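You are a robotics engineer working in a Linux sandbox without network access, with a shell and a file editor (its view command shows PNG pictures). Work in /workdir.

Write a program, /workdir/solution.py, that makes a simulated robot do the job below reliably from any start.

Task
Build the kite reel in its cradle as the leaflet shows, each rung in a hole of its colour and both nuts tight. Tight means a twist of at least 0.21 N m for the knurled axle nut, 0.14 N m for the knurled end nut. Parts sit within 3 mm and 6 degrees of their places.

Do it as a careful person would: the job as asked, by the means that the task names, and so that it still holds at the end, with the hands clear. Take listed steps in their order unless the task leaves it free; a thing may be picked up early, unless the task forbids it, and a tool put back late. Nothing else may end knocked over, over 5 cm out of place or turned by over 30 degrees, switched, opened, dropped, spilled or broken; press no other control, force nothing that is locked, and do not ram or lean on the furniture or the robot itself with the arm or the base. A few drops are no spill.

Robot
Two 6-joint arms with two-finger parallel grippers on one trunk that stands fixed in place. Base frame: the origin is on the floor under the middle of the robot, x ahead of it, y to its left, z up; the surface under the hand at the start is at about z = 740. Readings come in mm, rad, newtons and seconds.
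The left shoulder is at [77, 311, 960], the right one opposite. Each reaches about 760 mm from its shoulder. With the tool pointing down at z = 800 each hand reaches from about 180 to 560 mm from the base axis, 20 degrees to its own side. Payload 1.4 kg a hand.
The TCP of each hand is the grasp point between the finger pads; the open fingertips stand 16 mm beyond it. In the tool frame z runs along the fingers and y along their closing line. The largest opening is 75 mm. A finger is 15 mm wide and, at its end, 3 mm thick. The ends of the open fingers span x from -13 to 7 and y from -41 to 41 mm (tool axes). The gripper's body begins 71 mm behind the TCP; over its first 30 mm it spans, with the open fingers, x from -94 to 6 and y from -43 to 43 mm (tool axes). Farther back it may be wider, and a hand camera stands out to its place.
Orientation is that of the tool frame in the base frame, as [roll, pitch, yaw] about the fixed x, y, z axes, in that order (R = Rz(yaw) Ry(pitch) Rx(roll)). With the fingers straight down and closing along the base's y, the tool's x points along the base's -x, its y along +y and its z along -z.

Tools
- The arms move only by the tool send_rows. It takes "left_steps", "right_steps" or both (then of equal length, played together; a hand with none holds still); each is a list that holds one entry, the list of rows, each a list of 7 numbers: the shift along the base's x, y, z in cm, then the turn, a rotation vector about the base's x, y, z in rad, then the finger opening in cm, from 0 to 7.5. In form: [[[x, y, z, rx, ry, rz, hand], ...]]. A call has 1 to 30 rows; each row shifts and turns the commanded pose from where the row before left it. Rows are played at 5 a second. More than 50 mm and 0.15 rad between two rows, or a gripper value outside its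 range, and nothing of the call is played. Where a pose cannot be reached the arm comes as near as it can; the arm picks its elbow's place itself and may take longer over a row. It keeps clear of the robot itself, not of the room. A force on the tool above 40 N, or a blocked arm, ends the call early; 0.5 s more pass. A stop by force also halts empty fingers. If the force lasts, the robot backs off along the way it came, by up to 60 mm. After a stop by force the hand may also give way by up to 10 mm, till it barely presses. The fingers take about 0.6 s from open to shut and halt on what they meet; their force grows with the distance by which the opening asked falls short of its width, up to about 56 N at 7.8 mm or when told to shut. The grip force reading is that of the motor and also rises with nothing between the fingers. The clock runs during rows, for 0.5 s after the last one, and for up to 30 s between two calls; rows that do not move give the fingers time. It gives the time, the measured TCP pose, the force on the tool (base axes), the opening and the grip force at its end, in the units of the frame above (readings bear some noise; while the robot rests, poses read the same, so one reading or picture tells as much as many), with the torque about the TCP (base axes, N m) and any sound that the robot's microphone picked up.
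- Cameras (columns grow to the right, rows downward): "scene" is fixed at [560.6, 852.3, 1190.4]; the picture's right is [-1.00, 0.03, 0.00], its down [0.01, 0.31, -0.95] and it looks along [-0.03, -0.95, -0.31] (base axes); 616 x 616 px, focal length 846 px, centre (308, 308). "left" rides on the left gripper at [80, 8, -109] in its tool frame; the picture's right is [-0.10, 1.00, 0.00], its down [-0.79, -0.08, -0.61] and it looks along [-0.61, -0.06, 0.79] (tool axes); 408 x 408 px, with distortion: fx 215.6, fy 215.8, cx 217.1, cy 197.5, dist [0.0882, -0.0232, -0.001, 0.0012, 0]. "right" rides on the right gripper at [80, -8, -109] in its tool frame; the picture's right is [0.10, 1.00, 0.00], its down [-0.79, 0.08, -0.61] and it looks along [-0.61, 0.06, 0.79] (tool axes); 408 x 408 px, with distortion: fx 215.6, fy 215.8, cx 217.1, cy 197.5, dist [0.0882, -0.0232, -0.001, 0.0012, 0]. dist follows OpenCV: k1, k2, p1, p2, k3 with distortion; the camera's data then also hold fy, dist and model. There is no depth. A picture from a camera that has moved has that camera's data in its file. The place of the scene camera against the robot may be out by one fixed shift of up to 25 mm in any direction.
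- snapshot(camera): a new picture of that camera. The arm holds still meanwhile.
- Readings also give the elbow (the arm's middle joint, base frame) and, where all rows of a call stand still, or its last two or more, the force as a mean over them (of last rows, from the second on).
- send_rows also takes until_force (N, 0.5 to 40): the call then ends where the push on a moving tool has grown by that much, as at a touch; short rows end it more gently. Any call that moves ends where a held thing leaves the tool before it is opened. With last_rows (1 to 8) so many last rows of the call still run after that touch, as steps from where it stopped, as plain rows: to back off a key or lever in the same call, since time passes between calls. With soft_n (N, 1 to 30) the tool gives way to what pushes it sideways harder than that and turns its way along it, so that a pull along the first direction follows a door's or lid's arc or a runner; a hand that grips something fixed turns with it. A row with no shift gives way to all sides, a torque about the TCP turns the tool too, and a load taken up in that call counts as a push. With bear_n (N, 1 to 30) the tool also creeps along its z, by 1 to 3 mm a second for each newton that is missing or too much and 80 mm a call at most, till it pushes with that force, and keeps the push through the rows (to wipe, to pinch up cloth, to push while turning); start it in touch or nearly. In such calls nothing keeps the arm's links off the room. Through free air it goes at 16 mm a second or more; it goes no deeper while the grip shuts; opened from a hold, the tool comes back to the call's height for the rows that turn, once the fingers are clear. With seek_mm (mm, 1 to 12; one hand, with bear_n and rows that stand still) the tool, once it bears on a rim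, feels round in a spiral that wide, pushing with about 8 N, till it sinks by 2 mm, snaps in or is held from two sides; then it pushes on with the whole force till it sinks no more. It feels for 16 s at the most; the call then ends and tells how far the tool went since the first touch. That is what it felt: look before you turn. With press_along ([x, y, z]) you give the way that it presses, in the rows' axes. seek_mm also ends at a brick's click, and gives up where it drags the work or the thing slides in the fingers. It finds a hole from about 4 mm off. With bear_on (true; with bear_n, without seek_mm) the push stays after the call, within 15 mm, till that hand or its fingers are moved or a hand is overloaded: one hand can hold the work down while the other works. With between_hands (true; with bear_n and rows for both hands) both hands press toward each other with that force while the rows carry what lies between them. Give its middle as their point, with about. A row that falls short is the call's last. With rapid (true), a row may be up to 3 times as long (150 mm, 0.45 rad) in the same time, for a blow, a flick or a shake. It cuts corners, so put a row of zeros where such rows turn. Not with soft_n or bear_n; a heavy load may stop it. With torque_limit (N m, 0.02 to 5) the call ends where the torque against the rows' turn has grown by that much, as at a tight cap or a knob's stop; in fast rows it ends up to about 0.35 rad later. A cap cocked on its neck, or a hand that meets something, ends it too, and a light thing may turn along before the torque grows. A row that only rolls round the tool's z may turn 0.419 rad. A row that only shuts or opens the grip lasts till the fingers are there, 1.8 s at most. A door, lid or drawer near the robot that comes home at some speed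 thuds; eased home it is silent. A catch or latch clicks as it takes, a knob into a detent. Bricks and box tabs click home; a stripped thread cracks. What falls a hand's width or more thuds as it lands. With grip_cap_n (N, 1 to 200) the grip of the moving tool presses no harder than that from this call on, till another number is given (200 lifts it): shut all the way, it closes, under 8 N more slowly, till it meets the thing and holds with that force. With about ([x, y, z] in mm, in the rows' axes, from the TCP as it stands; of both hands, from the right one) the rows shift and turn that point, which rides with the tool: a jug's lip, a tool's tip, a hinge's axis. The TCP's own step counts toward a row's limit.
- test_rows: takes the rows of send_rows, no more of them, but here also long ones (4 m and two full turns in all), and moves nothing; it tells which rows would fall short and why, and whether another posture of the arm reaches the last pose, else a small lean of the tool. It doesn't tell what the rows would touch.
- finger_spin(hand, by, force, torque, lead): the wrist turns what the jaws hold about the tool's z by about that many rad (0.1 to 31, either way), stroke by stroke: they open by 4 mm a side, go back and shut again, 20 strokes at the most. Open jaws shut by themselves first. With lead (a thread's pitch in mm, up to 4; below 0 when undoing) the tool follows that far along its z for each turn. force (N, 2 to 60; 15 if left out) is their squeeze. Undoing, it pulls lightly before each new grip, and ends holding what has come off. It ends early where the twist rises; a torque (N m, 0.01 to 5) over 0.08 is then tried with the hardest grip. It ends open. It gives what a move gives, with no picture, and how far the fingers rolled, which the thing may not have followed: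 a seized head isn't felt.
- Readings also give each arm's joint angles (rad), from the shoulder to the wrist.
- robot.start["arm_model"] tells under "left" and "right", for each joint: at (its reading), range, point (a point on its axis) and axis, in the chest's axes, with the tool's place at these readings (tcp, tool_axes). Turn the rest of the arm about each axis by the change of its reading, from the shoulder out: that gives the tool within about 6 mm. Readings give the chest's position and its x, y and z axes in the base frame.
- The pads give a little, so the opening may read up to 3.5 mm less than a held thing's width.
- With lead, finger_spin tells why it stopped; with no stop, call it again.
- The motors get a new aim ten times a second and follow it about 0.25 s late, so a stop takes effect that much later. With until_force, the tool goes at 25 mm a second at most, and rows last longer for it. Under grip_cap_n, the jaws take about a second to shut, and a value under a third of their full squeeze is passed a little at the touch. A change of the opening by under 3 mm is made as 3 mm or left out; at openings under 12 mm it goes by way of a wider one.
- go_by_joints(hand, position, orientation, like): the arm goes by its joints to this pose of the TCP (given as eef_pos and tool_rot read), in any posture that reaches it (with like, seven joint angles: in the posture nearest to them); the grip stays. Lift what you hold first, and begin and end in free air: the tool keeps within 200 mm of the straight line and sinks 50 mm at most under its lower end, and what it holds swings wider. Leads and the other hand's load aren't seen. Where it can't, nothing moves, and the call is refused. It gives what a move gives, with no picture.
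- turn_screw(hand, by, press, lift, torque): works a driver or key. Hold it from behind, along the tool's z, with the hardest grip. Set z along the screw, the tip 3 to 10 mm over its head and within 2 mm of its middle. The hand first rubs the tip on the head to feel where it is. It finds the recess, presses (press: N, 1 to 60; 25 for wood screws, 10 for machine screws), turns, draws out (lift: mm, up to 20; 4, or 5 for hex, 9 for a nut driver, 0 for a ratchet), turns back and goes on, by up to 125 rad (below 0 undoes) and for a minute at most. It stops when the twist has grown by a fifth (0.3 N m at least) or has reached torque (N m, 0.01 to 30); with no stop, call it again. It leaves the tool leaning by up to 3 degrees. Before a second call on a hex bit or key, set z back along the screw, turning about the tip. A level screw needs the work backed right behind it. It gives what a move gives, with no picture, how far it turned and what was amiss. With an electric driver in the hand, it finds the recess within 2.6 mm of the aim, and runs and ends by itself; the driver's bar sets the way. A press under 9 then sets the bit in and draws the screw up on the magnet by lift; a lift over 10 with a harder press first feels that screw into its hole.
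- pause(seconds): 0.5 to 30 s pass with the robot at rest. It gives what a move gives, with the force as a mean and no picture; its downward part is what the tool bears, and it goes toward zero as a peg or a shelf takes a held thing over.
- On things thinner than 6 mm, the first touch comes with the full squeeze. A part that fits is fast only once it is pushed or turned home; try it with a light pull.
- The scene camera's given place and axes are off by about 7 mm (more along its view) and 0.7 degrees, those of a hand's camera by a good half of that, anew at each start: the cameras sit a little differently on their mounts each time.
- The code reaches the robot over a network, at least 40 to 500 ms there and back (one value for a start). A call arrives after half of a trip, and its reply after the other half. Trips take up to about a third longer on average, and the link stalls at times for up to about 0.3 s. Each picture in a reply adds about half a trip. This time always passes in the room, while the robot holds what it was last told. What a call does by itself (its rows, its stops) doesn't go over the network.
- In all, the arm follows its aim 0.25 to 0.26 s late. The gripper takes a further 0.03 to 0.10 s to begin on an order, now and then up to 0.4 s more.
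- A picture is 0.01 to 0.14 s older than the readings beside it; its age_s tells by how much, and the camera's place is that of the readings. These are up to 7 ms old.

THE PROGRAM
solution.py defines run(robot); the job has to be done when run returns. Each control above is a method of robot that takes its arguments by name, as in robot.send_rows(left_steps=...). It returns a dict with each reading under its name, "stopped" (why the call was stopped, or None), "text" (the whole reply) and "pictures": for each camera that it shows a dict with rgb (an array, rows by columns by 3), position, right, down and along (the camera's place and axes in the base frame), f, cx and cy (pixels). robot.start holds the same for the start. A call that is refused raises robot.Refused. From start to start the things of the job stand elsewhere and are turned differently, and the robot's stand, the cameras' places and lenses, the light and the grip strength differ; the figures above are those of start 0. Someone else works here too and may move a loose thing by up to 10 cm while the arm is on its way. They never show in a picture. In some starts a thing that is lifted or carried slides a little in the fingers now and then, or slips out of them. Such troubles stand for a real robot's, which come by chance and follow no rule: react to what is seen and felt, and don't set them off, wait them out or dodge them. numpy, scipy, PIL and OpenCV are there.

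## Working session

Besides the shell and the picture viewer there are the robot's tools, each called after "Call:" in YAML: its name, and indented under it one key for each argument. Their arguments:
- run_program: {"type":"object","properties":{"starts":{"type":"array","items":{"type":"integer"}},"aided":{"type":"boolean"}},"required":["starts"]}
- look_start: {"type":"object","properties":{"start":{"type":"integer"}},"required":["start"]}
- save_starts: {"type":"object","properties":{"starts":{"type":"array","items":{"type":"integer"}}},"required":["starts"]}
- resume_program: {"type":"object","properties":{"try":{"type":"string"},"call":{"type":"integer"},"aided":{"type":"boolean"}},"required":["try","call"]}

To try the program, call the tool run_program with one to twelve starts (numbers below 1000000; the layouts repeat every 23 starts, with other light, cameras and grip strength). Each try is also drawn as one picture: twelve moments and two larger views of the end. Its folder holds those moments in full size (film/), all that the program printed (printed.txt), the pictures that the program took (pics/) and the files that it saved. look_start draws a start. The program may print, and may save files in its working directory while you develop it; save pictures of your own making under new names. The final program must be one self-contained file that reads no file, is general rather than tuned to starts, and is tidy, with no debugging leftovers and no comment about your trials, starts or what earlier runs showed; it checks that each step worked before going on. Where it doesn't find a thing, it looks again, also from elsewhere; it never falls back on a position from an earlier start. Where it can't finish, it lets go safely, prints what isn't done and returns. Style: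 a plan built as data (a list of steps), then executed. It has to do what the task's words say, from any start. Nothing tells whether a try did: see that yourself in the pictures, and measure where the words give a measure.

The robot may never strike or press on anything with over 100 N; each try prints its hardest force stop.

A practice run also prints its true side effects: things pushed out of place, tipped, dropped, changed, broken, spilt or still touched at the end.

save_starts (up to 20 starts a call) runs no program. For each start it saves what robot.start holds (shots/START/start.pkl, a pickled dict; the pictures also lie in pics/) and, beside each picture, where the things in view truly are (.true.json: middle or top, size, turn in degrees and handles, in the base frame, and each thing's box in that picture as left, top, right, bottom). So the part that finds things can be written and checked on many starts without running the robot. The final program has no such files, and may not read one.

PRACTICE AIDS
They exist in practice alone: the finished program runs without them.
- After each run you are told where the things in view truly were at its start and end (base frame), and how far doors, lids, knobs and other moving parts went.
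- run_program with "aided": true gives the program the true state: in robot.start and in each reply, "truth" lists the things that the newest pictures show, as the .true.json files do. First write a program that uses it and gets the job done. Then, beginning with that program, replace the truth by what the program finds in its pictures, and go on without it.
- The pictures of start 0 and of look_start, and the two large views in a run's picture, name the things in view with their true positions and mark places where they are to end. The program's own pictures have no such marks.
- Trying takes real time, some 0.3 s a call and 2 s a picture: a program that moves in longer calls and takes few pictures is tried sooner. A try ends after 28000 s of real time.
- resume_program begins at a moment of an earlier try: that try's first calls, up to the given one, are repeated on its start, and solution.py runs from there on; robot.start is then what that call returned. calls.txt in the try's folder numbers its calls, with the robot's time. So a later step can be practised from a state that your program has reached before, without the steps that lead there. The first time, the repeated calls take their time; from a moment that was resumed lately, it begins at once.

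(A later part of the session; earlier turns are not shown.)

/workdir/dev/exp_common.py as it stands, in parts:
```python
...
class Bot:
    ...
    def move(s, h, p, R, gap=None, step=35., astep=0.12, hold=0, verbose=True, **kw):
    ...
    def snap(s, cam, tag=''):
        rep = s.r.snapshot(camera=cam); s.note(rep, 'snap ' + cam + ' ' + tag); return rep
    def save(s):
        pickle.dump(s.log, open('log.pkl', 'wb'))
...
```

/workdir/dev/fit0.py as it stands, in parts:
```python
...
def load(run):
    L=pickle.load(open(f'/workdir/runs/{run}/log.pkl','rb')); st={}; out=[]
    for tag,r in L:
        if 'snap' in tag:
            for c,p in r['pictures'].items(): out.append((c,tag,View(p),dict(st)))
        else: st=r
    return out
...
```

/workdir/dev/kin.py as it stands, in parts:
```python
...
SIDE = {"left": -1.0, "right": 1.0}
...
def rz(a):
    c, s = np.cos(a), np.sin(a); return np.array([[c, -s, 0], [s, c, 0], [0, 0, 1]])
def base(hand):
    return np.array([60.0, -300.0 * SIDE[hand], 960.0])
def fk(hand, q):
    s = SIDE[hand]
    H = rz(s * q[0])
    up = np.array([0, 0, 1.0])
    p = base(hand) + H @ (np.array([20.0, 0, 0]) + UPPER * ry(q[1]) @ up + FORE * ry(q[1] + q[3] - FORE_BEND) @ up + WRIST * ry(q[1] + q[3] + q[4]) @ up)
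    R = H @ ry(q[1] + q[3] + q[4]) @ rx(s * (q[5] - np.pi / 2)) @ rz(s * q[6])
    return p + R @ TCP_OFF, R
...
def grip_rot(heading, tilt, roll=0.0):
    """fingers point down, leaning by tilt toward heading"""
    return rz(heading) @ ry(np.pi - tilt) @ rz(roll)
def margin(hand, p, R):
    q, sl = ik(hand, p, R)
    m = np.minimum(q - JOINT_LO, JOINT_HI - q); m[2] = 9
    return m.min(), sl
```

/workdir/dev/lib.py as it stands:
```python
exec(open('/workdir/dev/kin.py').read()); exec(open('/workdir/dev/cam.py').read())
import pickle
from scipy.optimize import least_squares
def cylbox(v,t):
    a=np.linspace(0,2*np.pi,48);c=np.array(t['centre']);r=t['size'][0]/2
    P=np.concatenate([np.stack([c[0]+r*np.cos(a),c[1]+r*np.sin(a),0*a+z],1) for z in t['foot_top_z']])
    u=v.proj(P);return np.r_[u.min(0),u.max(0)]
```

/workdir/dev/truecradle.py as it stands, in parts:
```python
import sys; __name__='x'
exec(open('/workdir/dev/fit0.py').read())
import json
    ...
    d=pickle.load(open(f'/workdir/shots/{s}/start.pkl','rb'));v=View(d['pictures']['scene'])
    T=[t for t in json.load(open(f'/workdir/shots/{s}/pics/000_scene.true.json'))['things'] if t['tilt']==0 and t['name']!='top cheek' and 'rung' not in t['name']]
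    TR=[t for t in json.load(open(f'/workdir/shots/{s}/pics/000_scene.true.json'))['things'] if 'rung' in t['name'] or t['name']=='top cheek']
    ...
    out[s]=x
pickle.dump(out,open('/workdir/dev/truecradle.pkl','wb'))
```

View /tmp/a.png

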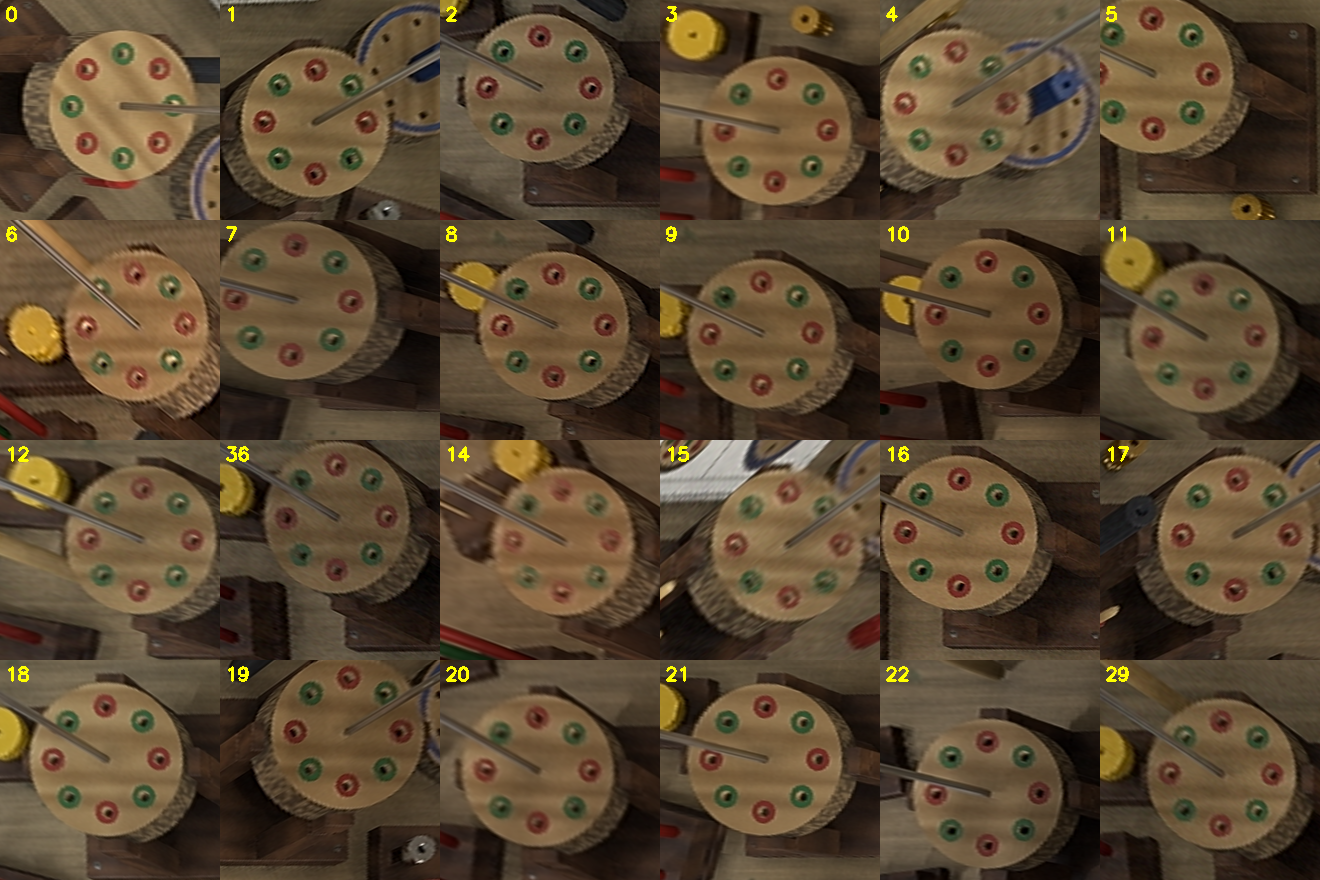

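```bash
cd /workdir
python3 - <<'E'
import pickle,json,numpy as np
TC=pickle.load(open('/workdir/dev/truecradle.pkl','rb'));D={}
for s in range(23):
    c=TC[s if s!=13 else 36]; xy=[510,-85] if s==0 else [int(round((c[0]-20)/50)*50+20),int(round(c[1]/50)*50)]
    t=[t for t in json.load(open(f'/workdir/shots/{s}/pics/000_scene.true.json'))['things'] if t['name']=='top cheek'][0]
    D[(int(t['centre'][0]),int(t['centre'][1]))]=(s,xy)
open('/workdir/dev/layouts.py','w').write('LAYOUTS='+repr(D)+'\n')
E
cat > dev/e4.py <<'E'
def run(robot):
    b = Bot(robot)
    T = robot.start['truth']; tc=[t for t in T if t['name']=='top cheek'][0]['centre']
    lay,xy=min(LAYOUTS.items(),key=lambda kv:np.hypot(kv[0][0]-tc[0],kv[0][1]-tc[1]))[1]
    C=np.array(xy+[793.]); b.log.append(('info',dict(lay=lay,C=C,start=robot.start)))
    mv=lambda h,p,R,**k: b.move(h,p,R,verbose=False,**k)
    for h in SIDE: mv(h, base(h)+[230,0,60], grip_rot(0,0.3))
    for h in ('right','left'):
        s=SIDE[h]; B=base(h)
        R=grip_rot(0,1.2); mv(h,B+[430,0,130],R)
        for g in (75,36,0): mv(h,B+[430,0,130],R,gap=g,hold=2); b.snap(h,'fingers')
        for psi,r,a in ((0.0,380,.2),(0.1,500,.55),(0.55,520,.6),(0.55,380,.2)):
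            mv(h,B+rz(s*psi)@[r,0,70],grip_rot(s*psi,a)); b.snap(h,'survey')
        h0=np.arctan2(C[1]-B[1],C[0]-B[0])
        for el,dh,dist,up,roll in ((55,0,260,28,0),(50,-25,230,25,.3),(35,-25,210,28,-.3),(28,0,200,24,0),(30,25,210,28,.3),(45,25,230,25,-.3),(38,0,200,30,0)):
            head=h0+np.radians(dh); el=np.radians(el)
            cam=C+dist*np.array([-np.cos(el)*np.cos(head),-np.cos(el)*np.sin(el*0+head),np.sin(el)])
            R=grip_rot(head,np.radians(52.4+up)-el,roll); p=cam-R@np.array([80,-8*s,-109.])
            m=margin(h,p,R)
            if m[0]<0.05 or m[1]<5: continue
            mv(h,p,R); b.snap(h,'cal')
        mv(h,B+rz(h0)@[380,0,70],grip_rot(h0,0.4))
        mv(h, base(h)+[230,0,60], grip_rot(0,0.3))
    b.snap('scene','scene')
    for t in T:
        if 'rung' in t['name'] and t is not T[0]: continue
        c=np.array(t['centre']); h=min(SIDE,key=lambda h:np.linalg.norm((c-base(h))[:2])); B=base(h)
        head=np.arctan2(c[1]-B[1],c[0]-B[0]); r=np.linalg.norm((c-B)[:2])
        for a in (25,35,45,55,65):
            R=grip_rot(head,np.radians(a)); p=c+rz(head)@[-55,0,0]; p[2]=865
            if margin(h,p,R)[1]>5: break
        d=rz(-head)@(C-p)
        if (abs(d[1])<110 and d[0]<60) or margin(h,p,R)[1]<5 or margin(h,p,R)[0]<0.02: continue
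        up=B+rz(head)@[min(r-55,480),0,80]
        mv(h,up,grip_rot(head,0.7)); mv(h,p,R,gap=50); b.snap(h,'near '+t['name']); mv(h,up,grip_rot(head,0.7))
        if abs(d[1])<260 or True: mv(h,B+rz(head)@[300,0,70],grip_rot(head,0.4))
    b.save()
E
cat dev/kin.py dev/exp_common.py dev/layouts.py dev/e4.py > solution.py
```

```text
(no output)
```

Call:
run_program:
  starts: [0,6,11,14,17,33,20]
  aided: true

```text
start 0: the program ran to its end; ended at 140 s after 103 calls; force stops 0; side effects: none; picture: runs/007_start0/film.png
truly, at the start (base frame, mm): red rung middle [578.0, 226.0, 782.0], turned -127.0 degrees; green rung middle [552.0, 193.0, 782.0], turned -127.0 degrees; red rung middle [502.0, 126.0, 782.0], turned -127.0 degrees; green rung middle [565.0, 130.0, 782.0], turned -127.0 degrees; red rung middle [591.0, 164.0, 782.0], turned -127.0 degrees; green rung middle [527.0, 159.0, 782.0], turned -127.0 degrees; red rung middle [540.0, 97.0, 782.0], turned -127.0 degrees; green rung middle [616.0, 197.0, 782.0], turned -127.0 degrees; top cheek middle [408.0, -342.0, 752.0], turned -118.0 degrees; hub tube middle [687.0, 111.0, 765.0], turned 105.0 degrees; steel washer middle [362.0, -144.0, 757.0], turned -139.0 degrees; finger guard middle [706.0, -87.0, 757.0], turned -150.0 degrees; rubber sleeve middle [543.0, -237.0, 775.0], turned 120.0 degrees; nylon washer middle [287.0, -209.0, 757.0], turned -139.0 degrees; knurled axle nut middle [414.0, 19.0, 747.0], turned -8.0 degrees; knurled end nut middle [426.0, -178.0, 749.0], turned -27.0 degrees
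truly, at the end (base frame, mm): red rung middle [578.0, 226.0, 782.0], turned -127.0 degrees; green rung middle [552.0, 193.0, 782.0], turned -127.0 degrees; red rung middle [502.0, 126.0, 782.0], turned -127.0 degrees; green rung middle [565.0, 130.0, 782.0], turned -127.0 degrees; red rung middle [591.0, 164.0, 782.0], turned -127.0 degrees; green rung middle [527.0, 159.0, 782.0], turned -127.0 degrees; red rung middle [540.0, 97.0, 782.0], turned -127.0 degrees; green rung middle [616.0, 197.0, 782.0], turned -127.0 degrees; top cheek middle [408.0, -342.0, 752.0], turned -118.0 degrees; hub tube middle [687.0, 111.0, 765.0], turned 105.0 degrees; steel washer middle [362.0, -144.0, 757.0], turned -139.0 degrees; finger guard middle [706.0, -87.0, 757.0], turned -150.0 degrees; rubber sleeve middle [543.0, -237.0, 775.0], turned 120.0 degrees; nylon washer middle [287.0, -209.0, 757.0], turned -139.0 degrees; knurled axle nut middle [414.0, 19.0, 747.0], turned -8.0 degrees; knurled end nut middle [426.0, -178.0, 749.0], turned -27.0 degrees

start 6: the program ran to its end; ended at 114 s after 93 calls; force stops 0; side effects: none; picture: runs/007_start6/film.png
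truly, at the start (base frame, mm): red rung middle [465.0, 157.0, 782.0], turned -83.0 degrees; green rung middle [470.0, 115.0, 782.0], turned -83.0 degrees; red rung middle [480.0, 32.0, 782.0], turned -83.0 degrees; green rung middle [523.0, 79.0, 782.0], turned -83.0 degrees; red rung middle [518.0, 121.0, 782.0], turned -83.0 degrees; green rung middle [475.0, 73.0, 782.0], turned -83.0 degrees; red rung middle [528.0, 37.0, 782.0], turned -83.0 degrees; green rung middle [513.0, 162.0, 782.0], turned -83.0 degrees; top cheek middle [673.0, -378.0, 752.0], turned -8.0 degrees; hub tube middle [700.0, -16.0, 765.0], turned -28.0 degrees; steel washer middle [489.0, -286.0, 757.0], turned -87.0 degrees; finger guard middle [632.0, 39.0, 757.0], turned -90.0 degrees; rubber sleeve middle [422.0, -197.0, 775.0], turned 167.0 degrees; nylon washer middle [495.0, -386.0, 757.0], turned -87.0 degrees; knurled axle nut middle [451.0, -331.0, 752.0], turned 103.0 degrees; knurled end nut middle [398.0, -265.0, 749.0], turned -154.0 degrees
truly, at the end (base frame, mm): red rung middle [465.0, 157.0, 782.0], turned -83.0 degrees; green rung middle [470.0, 115.0, 782.0], turned -83.0 degrees; red rung middle [480.0, 32.0, 782.0], turned -83.0 degrees; green rung middle [523.0, 79.0, 782.0], turned -83.0 degrees; red rung middle [518.0, 121.0, 782.0], turned -83.0 degrees; green rung middle [475.0, 73.0, 782.0], turned -83.0 degrees; red rung middle [528.0, 37.0, 782.0], turned -83.0 degrees; green rung middle [513.0, 162.0, 782.0], turned -83.0 degrees; top cheek middle [673.0, -378.0, 752.0], turned -8.0 degrees; hub tube middle [700.0, -16.0, 765.0], turned -28.0 degrees; steel washer middle [489.0, -286.0, 757.0], turned -87.0 degrees; finger guard middle [632.0, 39.0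, 757.0], turned -90.0 degrees; rubber sleeve middle [422.0, -197.0, 775.0], turned 167.0 degrees; nylon washer middle [495.0, -386.0, 757.0], turned -87.0 degrees; knurled axle nut middle [451.0, -331.0, 752.0], turned 103.0 degrees; knurled end nut middle [398.0, -265.0, 749.0], turned -154.0 degrees

start 11: the program ran to its end; ended at 141 s after 98 calls; force stops 0; side effects: none; picture: runs/007_start11/film.png
truly, at the start (base frame, mm): red rung middle [549.0, 361.0, 782.0], turned -111.0 degrees; green rung middle [535.0, 321.0, 782.0], turned -111.0 degrees; red rung middle [505.0, 243.0, 782.0], turned -111.0 degrees; green rung middle [565.0, 265.0, 782.0], turned -111.0 degrees; red rung middle [580.0, 304.0, 782.0], turned -111.0 degrees; green rung middle [520.0, 282.0, 782.0], turned -111.0 degrees; red rung middle [550.0, 226.0, 782.0], turned -111.0 degrees; green rung middle [594.0, 344.0, 782.0], turned -111.0 degrees; top cheek middle [709.0, -192.0, 752.0], turned 87.0 degrees; hub tube middle [721.0, 265.0, 773.0], turned -96.0 degrees; steel washer middle [526.0, -82.0, 757.0], turned -104.0 degrees; finger guard middle [740.0, 197.0, 757.0], turned -91.0 degrees; rubber sleeve middle [471.0, 93.0, 775.0], turned -117.0 degrees; nylon washer middle [502.0, -179.0, 757.0], turned -104.0 degrees; knurled axle nut middle [749.0, -50.0, 747.0], turned 48.0 degrees; knurled end nut middle [468.0, -136.0, 755.0], turned -66.0 degrees
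truly, at the end (base frame, mm): red rung middle [549.0, 361.0, 782.0], turned -111.0 degrees; green rung middle [535.0, 321.0, 782.0], turned -111.0 degrees; red rung middle [505.0, 243.0, 782.0], turned -111.0 degrees; green rung middle [565.0, 265.0, 782.0], turned -111.0 degrees; red rung middle [580.0, 304.0, 782.0], turned -111.0 degrees; green rung middle [520.0, 282.0, 782.0], turned -111.0 degrees; red rung middle [550.0, 226.0, 782.0], turned -111.0 degrees; green rung middle [594.0, 344.0, 782.0], turned -111.0 degrees; top cheek middle [709.0, -192.0, 752.0], turned 87.0 degrees; hub tube middle [721.0, 265.0, 773.0], turned -96.0 degrees; steel washer middle [526.0, -82.0, 757.0], turned -104.0 degrees; finger guard middle [740.0, 197.0, 757.0], turned -91.0 degrees; rubber sleeve middle [471.0, 93.0, 775.0], turned -117.0 degrees; nylon washer middle [502.0, -179.0, 757.0], turned -104.0 degrees; knurled axle nut middle [749.0, -50.0, 747.0], turned 48.0 degrees; knurled end nut middle [468.0, -136.0, 755.0], turned -66.0 degrees

start 14: the program ran to its end; ended at 128 s after 100 calls; force stops 0; side effects: none; picture: runs/007_start14/film.png
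truly, at the start (base frame, mm): red rung middle [474.0, 264.0, 782.0], turned -85.0 degrees; green rung middle [478.0, 222.0, 782.0], turned -85.0 degrees; red rung middle [485.0, 139.0, 782.0], turned -85.0 degrees; green rung middle [529.0, 185.0, 782.0], turned -85.0 degrees; red rung middle [525.0, 227.0, 782.0], turned -85.0 degrees; green rung middle [481.0, 181.0, 782.0], turned -85.0 degrees; red rung middle [533.0, 143.0, 782.0], turned -85.0 degrees; green rung middle [521.0, 269.0, 782.0], turned -85.0 degrees; top cheek middle [695.0, -236.0, 752.0], turned 178.0 degrees; hub tube middle [663.0, 344.0, 765.0], turned 169.0 degrees; steel washer middle [483.0, -121.0, 757.0], turned -80.0 degrees; finger guard middle [771.0, 157.0, 757.0], turned -63.0 degrees; rubber sleeve middle [745.0, -107.0, 775.0], turned 46.0 degrees; nylon washer middle [500.0, -219.0, 757.0], turned -80.0 degrees; knurled axle nut middle [595.0, -119.0, 747.0], turned -16.0 degrees; knurled end nut middle [540.0, -293.0, 755.0], turned -89.0 degrees
truly, at the end (base frame, mm): red rung middle [474.0, 264.0, 782.0], turned -85.0 degrees; green rung middle [478.0, 222.0, 782.0], turned -85.0 degrees; red rung middle [485.0, 139.0, 782.0], turned -85.0 degrees; green rung middle [529.0, 185.0, 782.0], turned -85.0 degrees; red rung middle [525.0, 227.0, 782.0], turned -85.0 degrees; green rung middle [481.0, 181.0, 782.0], turned -85.0 degrees; red rung middle [533.0, 143.0, 782.0], turned -85.0 degrees; green rung middle [521.0, 269.0, 782.0], turned -85.0 degrees; top cheek middle [695.0, -236.0, 752.0], turned 178.0 degrees; hub tube middle [663.0, 344.0, 765.0], turned 169.0 degrees; steel washer middle [483.0, -121.0, 757.0], turned -80.0 degrees; finger guard middle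 [771.0, 157.0, 757.0], turned -63.0 degrees; rubber sleeve middle [745.0, -107.0, 775.0], turned 46.0 degrees; nylon washer middle [500.0, -219.0, 757.0], turned -80.0 degrees; knurled axle nut middle [595.0, -119.0, 747.0], turned -16.0 degrees; knurled end nut middle [540.0, -293.0, 755.0], turned -89.0 degrees

start 17: the program ran to its end; ended at 113 s after 91 calls; force stops 0; side effects: none; picture: runs/007_start17/film.png
truly, at the start (base frame, mm): red rung middle [503.0, 191.0, 782.0], turned -101.0 degrees; green rung middle [495.0, 150.0, 782.0], turned -101.0 degrees; red rung middle [480.0, 67.0, 782.0], turned -101.0 degrees; green rung middle [535.0, 100.0, 782.0], turned -101.0 degrees; red rung middle [543.0, 141.0, 782.0], turned -101.0 degrees; green rung middle [488.0, 109.0, 782.0], turned -101.0 degrees; red rung middle [527.0, 59.0, 782.0], turned -101.0 degrees; green rung middle [550.0, 182.0, 782.0], turned -101.0 degrees; top cheek middle [704.0, -313.0, 752.0], turned 164.0 degrees; hub tube middle [625.0, 91.0, 765.0], turned -101.0 degrees; steel washer middle [509.0, -265.0, 757.0], turned -100.0 degrees; finger guard middle [751.0, 50.0, 757.0], turned -65.0 degrees; rubber sleeve middle [622.0, 26.0, 775.0], turned -11.0 degrees; nylon washer middle [492.0, -364.0, 757.0], turned -100.0 degrees; knurled axle nut middle [764.0, -73.0, 747.0], turned -103.0 degrees; knurled end nut middle [466.0, -179.0, 749.0], turned -16.0 degrees
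truly, at the end (base frame, mm): red rung middle [503.0, 191.0, 782.0], turned -101.0 degrees; green rung middle [495.0, 150.0, 782.0], turned -101.0 degrees; red rung middle [480.0, 67.0, 782.0], turned -101.0 degrees; green rung middle [535.0, 100.0, 782.0], turned -101.0 degrees; red rung middle [543.0, 141.0, 782.0], turned -101.0 degrees; green rung middle [488.0, 109.0, 782.0], turned -101.0 degrees; red rung middle [527.0, 59.0, 782.0], turned -101.0 degrees; green rung middle [550.0, 182.0, 782.0], turned -101.0 degrees; top cheek middle [704.0, -313.0, 752.0], turned 164.0 degrees; hub tube middle [625.0, 91.0, 765.0], turned -101.0 degrees; steel washer middle [509.0, -265.0, 757.0], turned -100.0 degrees; finger guard middle [751.0, 50.0, 757.0], turned -65.0 degrees; rubber sleeve middle [622.0, 26.0, 775.0], turned -11.0 degrees; nylon washer middle [492.0, -364.0, 757.0], turned -100.0 degrees; knurled axle nut middle [764.0, -73.0, 747.0], turned -103.0 degrees; knurled end nut middle [466.0, -179.0, 749.0], turned -16.0 degrees

start 33: the program ran to its end; ended at 146 s after 100 calls; force stops 0; side effects: none; picture: runs/007_start33/film.png
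truly, at the start (base frame, mm): red rung middle [475.0, 263.0, 782.0], turned -80.0 degrees; green rung middle [482.0, 221.0, 782.0], turned -80.0 degrees; red rung middle [496.0, 138.0, 782.0], turned -80.0 degrees; green rung middle [537.0, 188.0, 782.0], turned -80.0 degrees; red rung middle [530.0, 229.0, 782.0], turned -80.0 degrees; green rung middle [489.0, 180.0, 782.0], turned -80.0 degrees; red rung middle [544.0, 146.0, 782.0], turned -80.0 degrees; green rung middle [523.0, 271.0, 782.0], turned -80.0 degrees; top cheek middle [707.0, -251.0, 752.0], turned 69.0 degrees; hub tube middle [768.0, 139.0, 765.0], turned 67.0 degrees; steel washer middle [550.0, -153.0, 757.0], turned -92.0 degrees; finger guard middle [653.0, 154.0, 757.0], turned -106.0 degrees; rubber sleeve middle [615.0, 344.0, 775.0], turned -55.0 degrees; nylon washer middle [546.0, -253.0, 757.0], turned -92.0 degrees; knurled axle nut middle [453.0, -213.0, 747.0], turned 102.0 degrees; knurled end nut middle [575.0, -289.0, 757.0], turned -81.0 degrees
truly, at the end (base frame, mm): red rung middle [475.0, 263.0, 782.0], turned -80.0 degrees; green rung middle [482.0, 221.0, 782.0], turned -80.0 degrees; red rung middle [496.0, 138.0, 782.0], turned -80.0 degrees; green rung middle [537.0, 188.0, 782.0], turned -80.0 degrees; red rung middle [530.0, 229.0, 782.0], turned -80.0 degrees; green rung middle [489.0, 180.0, 782.0], turned -80.0 degrees; red rung middle [544.0, 146.0, 782.0], turned -80.0 degrees; green rung middle [523.0, 271.0, 782.0], turned -80.0 degrees; top cheek middle [707.0, -251.0, 752.0], turned 69.0 degrees; hub tube middle [768.0, 139.0, 765.0], turned 67.0 degrees; steel washer middle [550.0, -153.0, 757.0], turned -92.0 degrees; finger guard middle [653.0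, 154.0, 757.0], turned -106.0 degrees; rubber sleeve middle [615.0, 344.0, 775.0], turned -55.0 degrees; nylon washer middle [546.0, -253.0, 757.0], turned -92.0 degrees; knurled axle nut middle [453.0, -213.0, 747.0], turned 102.0 degrees; knurled end nut middle [575.0, -289.0, 757.0], turned -81.0 degrees

start 20: the program ran to its end; ended at 150 s after 100 calls; force stops 0; side effects: none; picture: runs/007_start20/film.png
truly, at the start (base frame, mm): red rung middle [539.0, 275.0, 782.0], turned -96.0 degrees; green rung middle [534.0, 233.0, 782.0], turned -96.0 degrees; red rung middle [525.0, 150.0, 782.0], turned -96.0 degrees; green rung middle [577.0, 186.0, 782.0], turned -96.0 degrees; red rung middle [582.0, 228.0, 782.0], turned -96.0 degrees; green rung middle [530.0, 192.0, 782.0], turned -96.0 degrees; red rung middle [573.0, 145.0, 782.0], turned -96.0 degrees; green rung middle [587.0, 270.0, 782.0], turned -96.0 degrees; top cheek middle [680.0, -216.0, 752.0], turned 96.0 degrees; hub tube middle [669.0, 213.0, 765.0], turned -9.0 degrees; steel washer middle [544.0, -128.0, 757.0], turned -97.0 degrees; finger guard middle [795.0, 166.0, 757.0], turned -77.0 degrees; rubber sleeve middle [467.0, 165.0, 775.0], turned 2.0 degrees; nylon washer middle [533.0, -227.0, 757.0], turned -97.0 degrees; knurled axle nut middle [454.0, -242.0, 747.0], turned -65.0 degrees; knurled end nut middle [500.0, -304.0, 755.0], turned 80.0 degrees
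truly, at the end (base frame, mm): red rung middle [539.0, 275.0, 782.0], turned -96.0 degrees; green rung middle [534.0, 233.0, 782.0], turned -96.0 degrees; red rung middle [525.0, 150.0, 782.0], turned -96.0 degrees; green rung middle [577.0, 186.0, 782.0], turned -96.0 degrees; red rung middle [582.0, 228.0, 782.0], turned -96.0 degrees; green rung middle [530.0, 192.0, 782.0], turned -96.0 degrees; red rung middle [573.0, 145.0, 782.0], turned -96.0 degrees; green rung middle [587.0, 270.0, 782.0], turned -96.0 degrees; top cheek middle [680.0, -216.0, 752.0], turned 96.0 degrees; hub tube middle [669.0, 213.0, 765.0], turned -9.0 degrees; steel washer middle [544.0, -128.0, 757.0], turned -97.0 degrees; finger guard middle [795.0, 166.0, 757.0], turned -77.0 degrees; rubber sleeve middle [467.0, 165.0, 775.0], turned 2.0 degrees; nylon washer middle [533.0, -227.0, 757.0], turned -97.0 degrees; knurled axle nut middle [454.0, -242.0, 747.0], turned -65.0 degrees; knurled end nut middle [500.0, -304.0, 755.0], turned 80.0 degrees
```

```bash
cd /workdir; python3 - <<'E'
import sys; __name__='x'
exec(open('/workdir/dev/fit0.py').read())
D=load('007_start11')
ims=[]
for c,tag,v,st in D:
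    if c=='scene' or 'cal' in tag: continue
    im=np.ascontiguousarray(v.rgb[::-1,::-1]); cv2.putText(im,tag[5:],(5,15),0,.45,(255,255,0),1); ims.append(im)
while len(ims)%5: ims.append(0*ims[0])
cv2.imwrite('/tmp/a.png',np.vstack([np.hstack(ims[i:i+5]) for i in range(0,len(ims),5)])[...,::-1])
E
```

```text
(no output)
```

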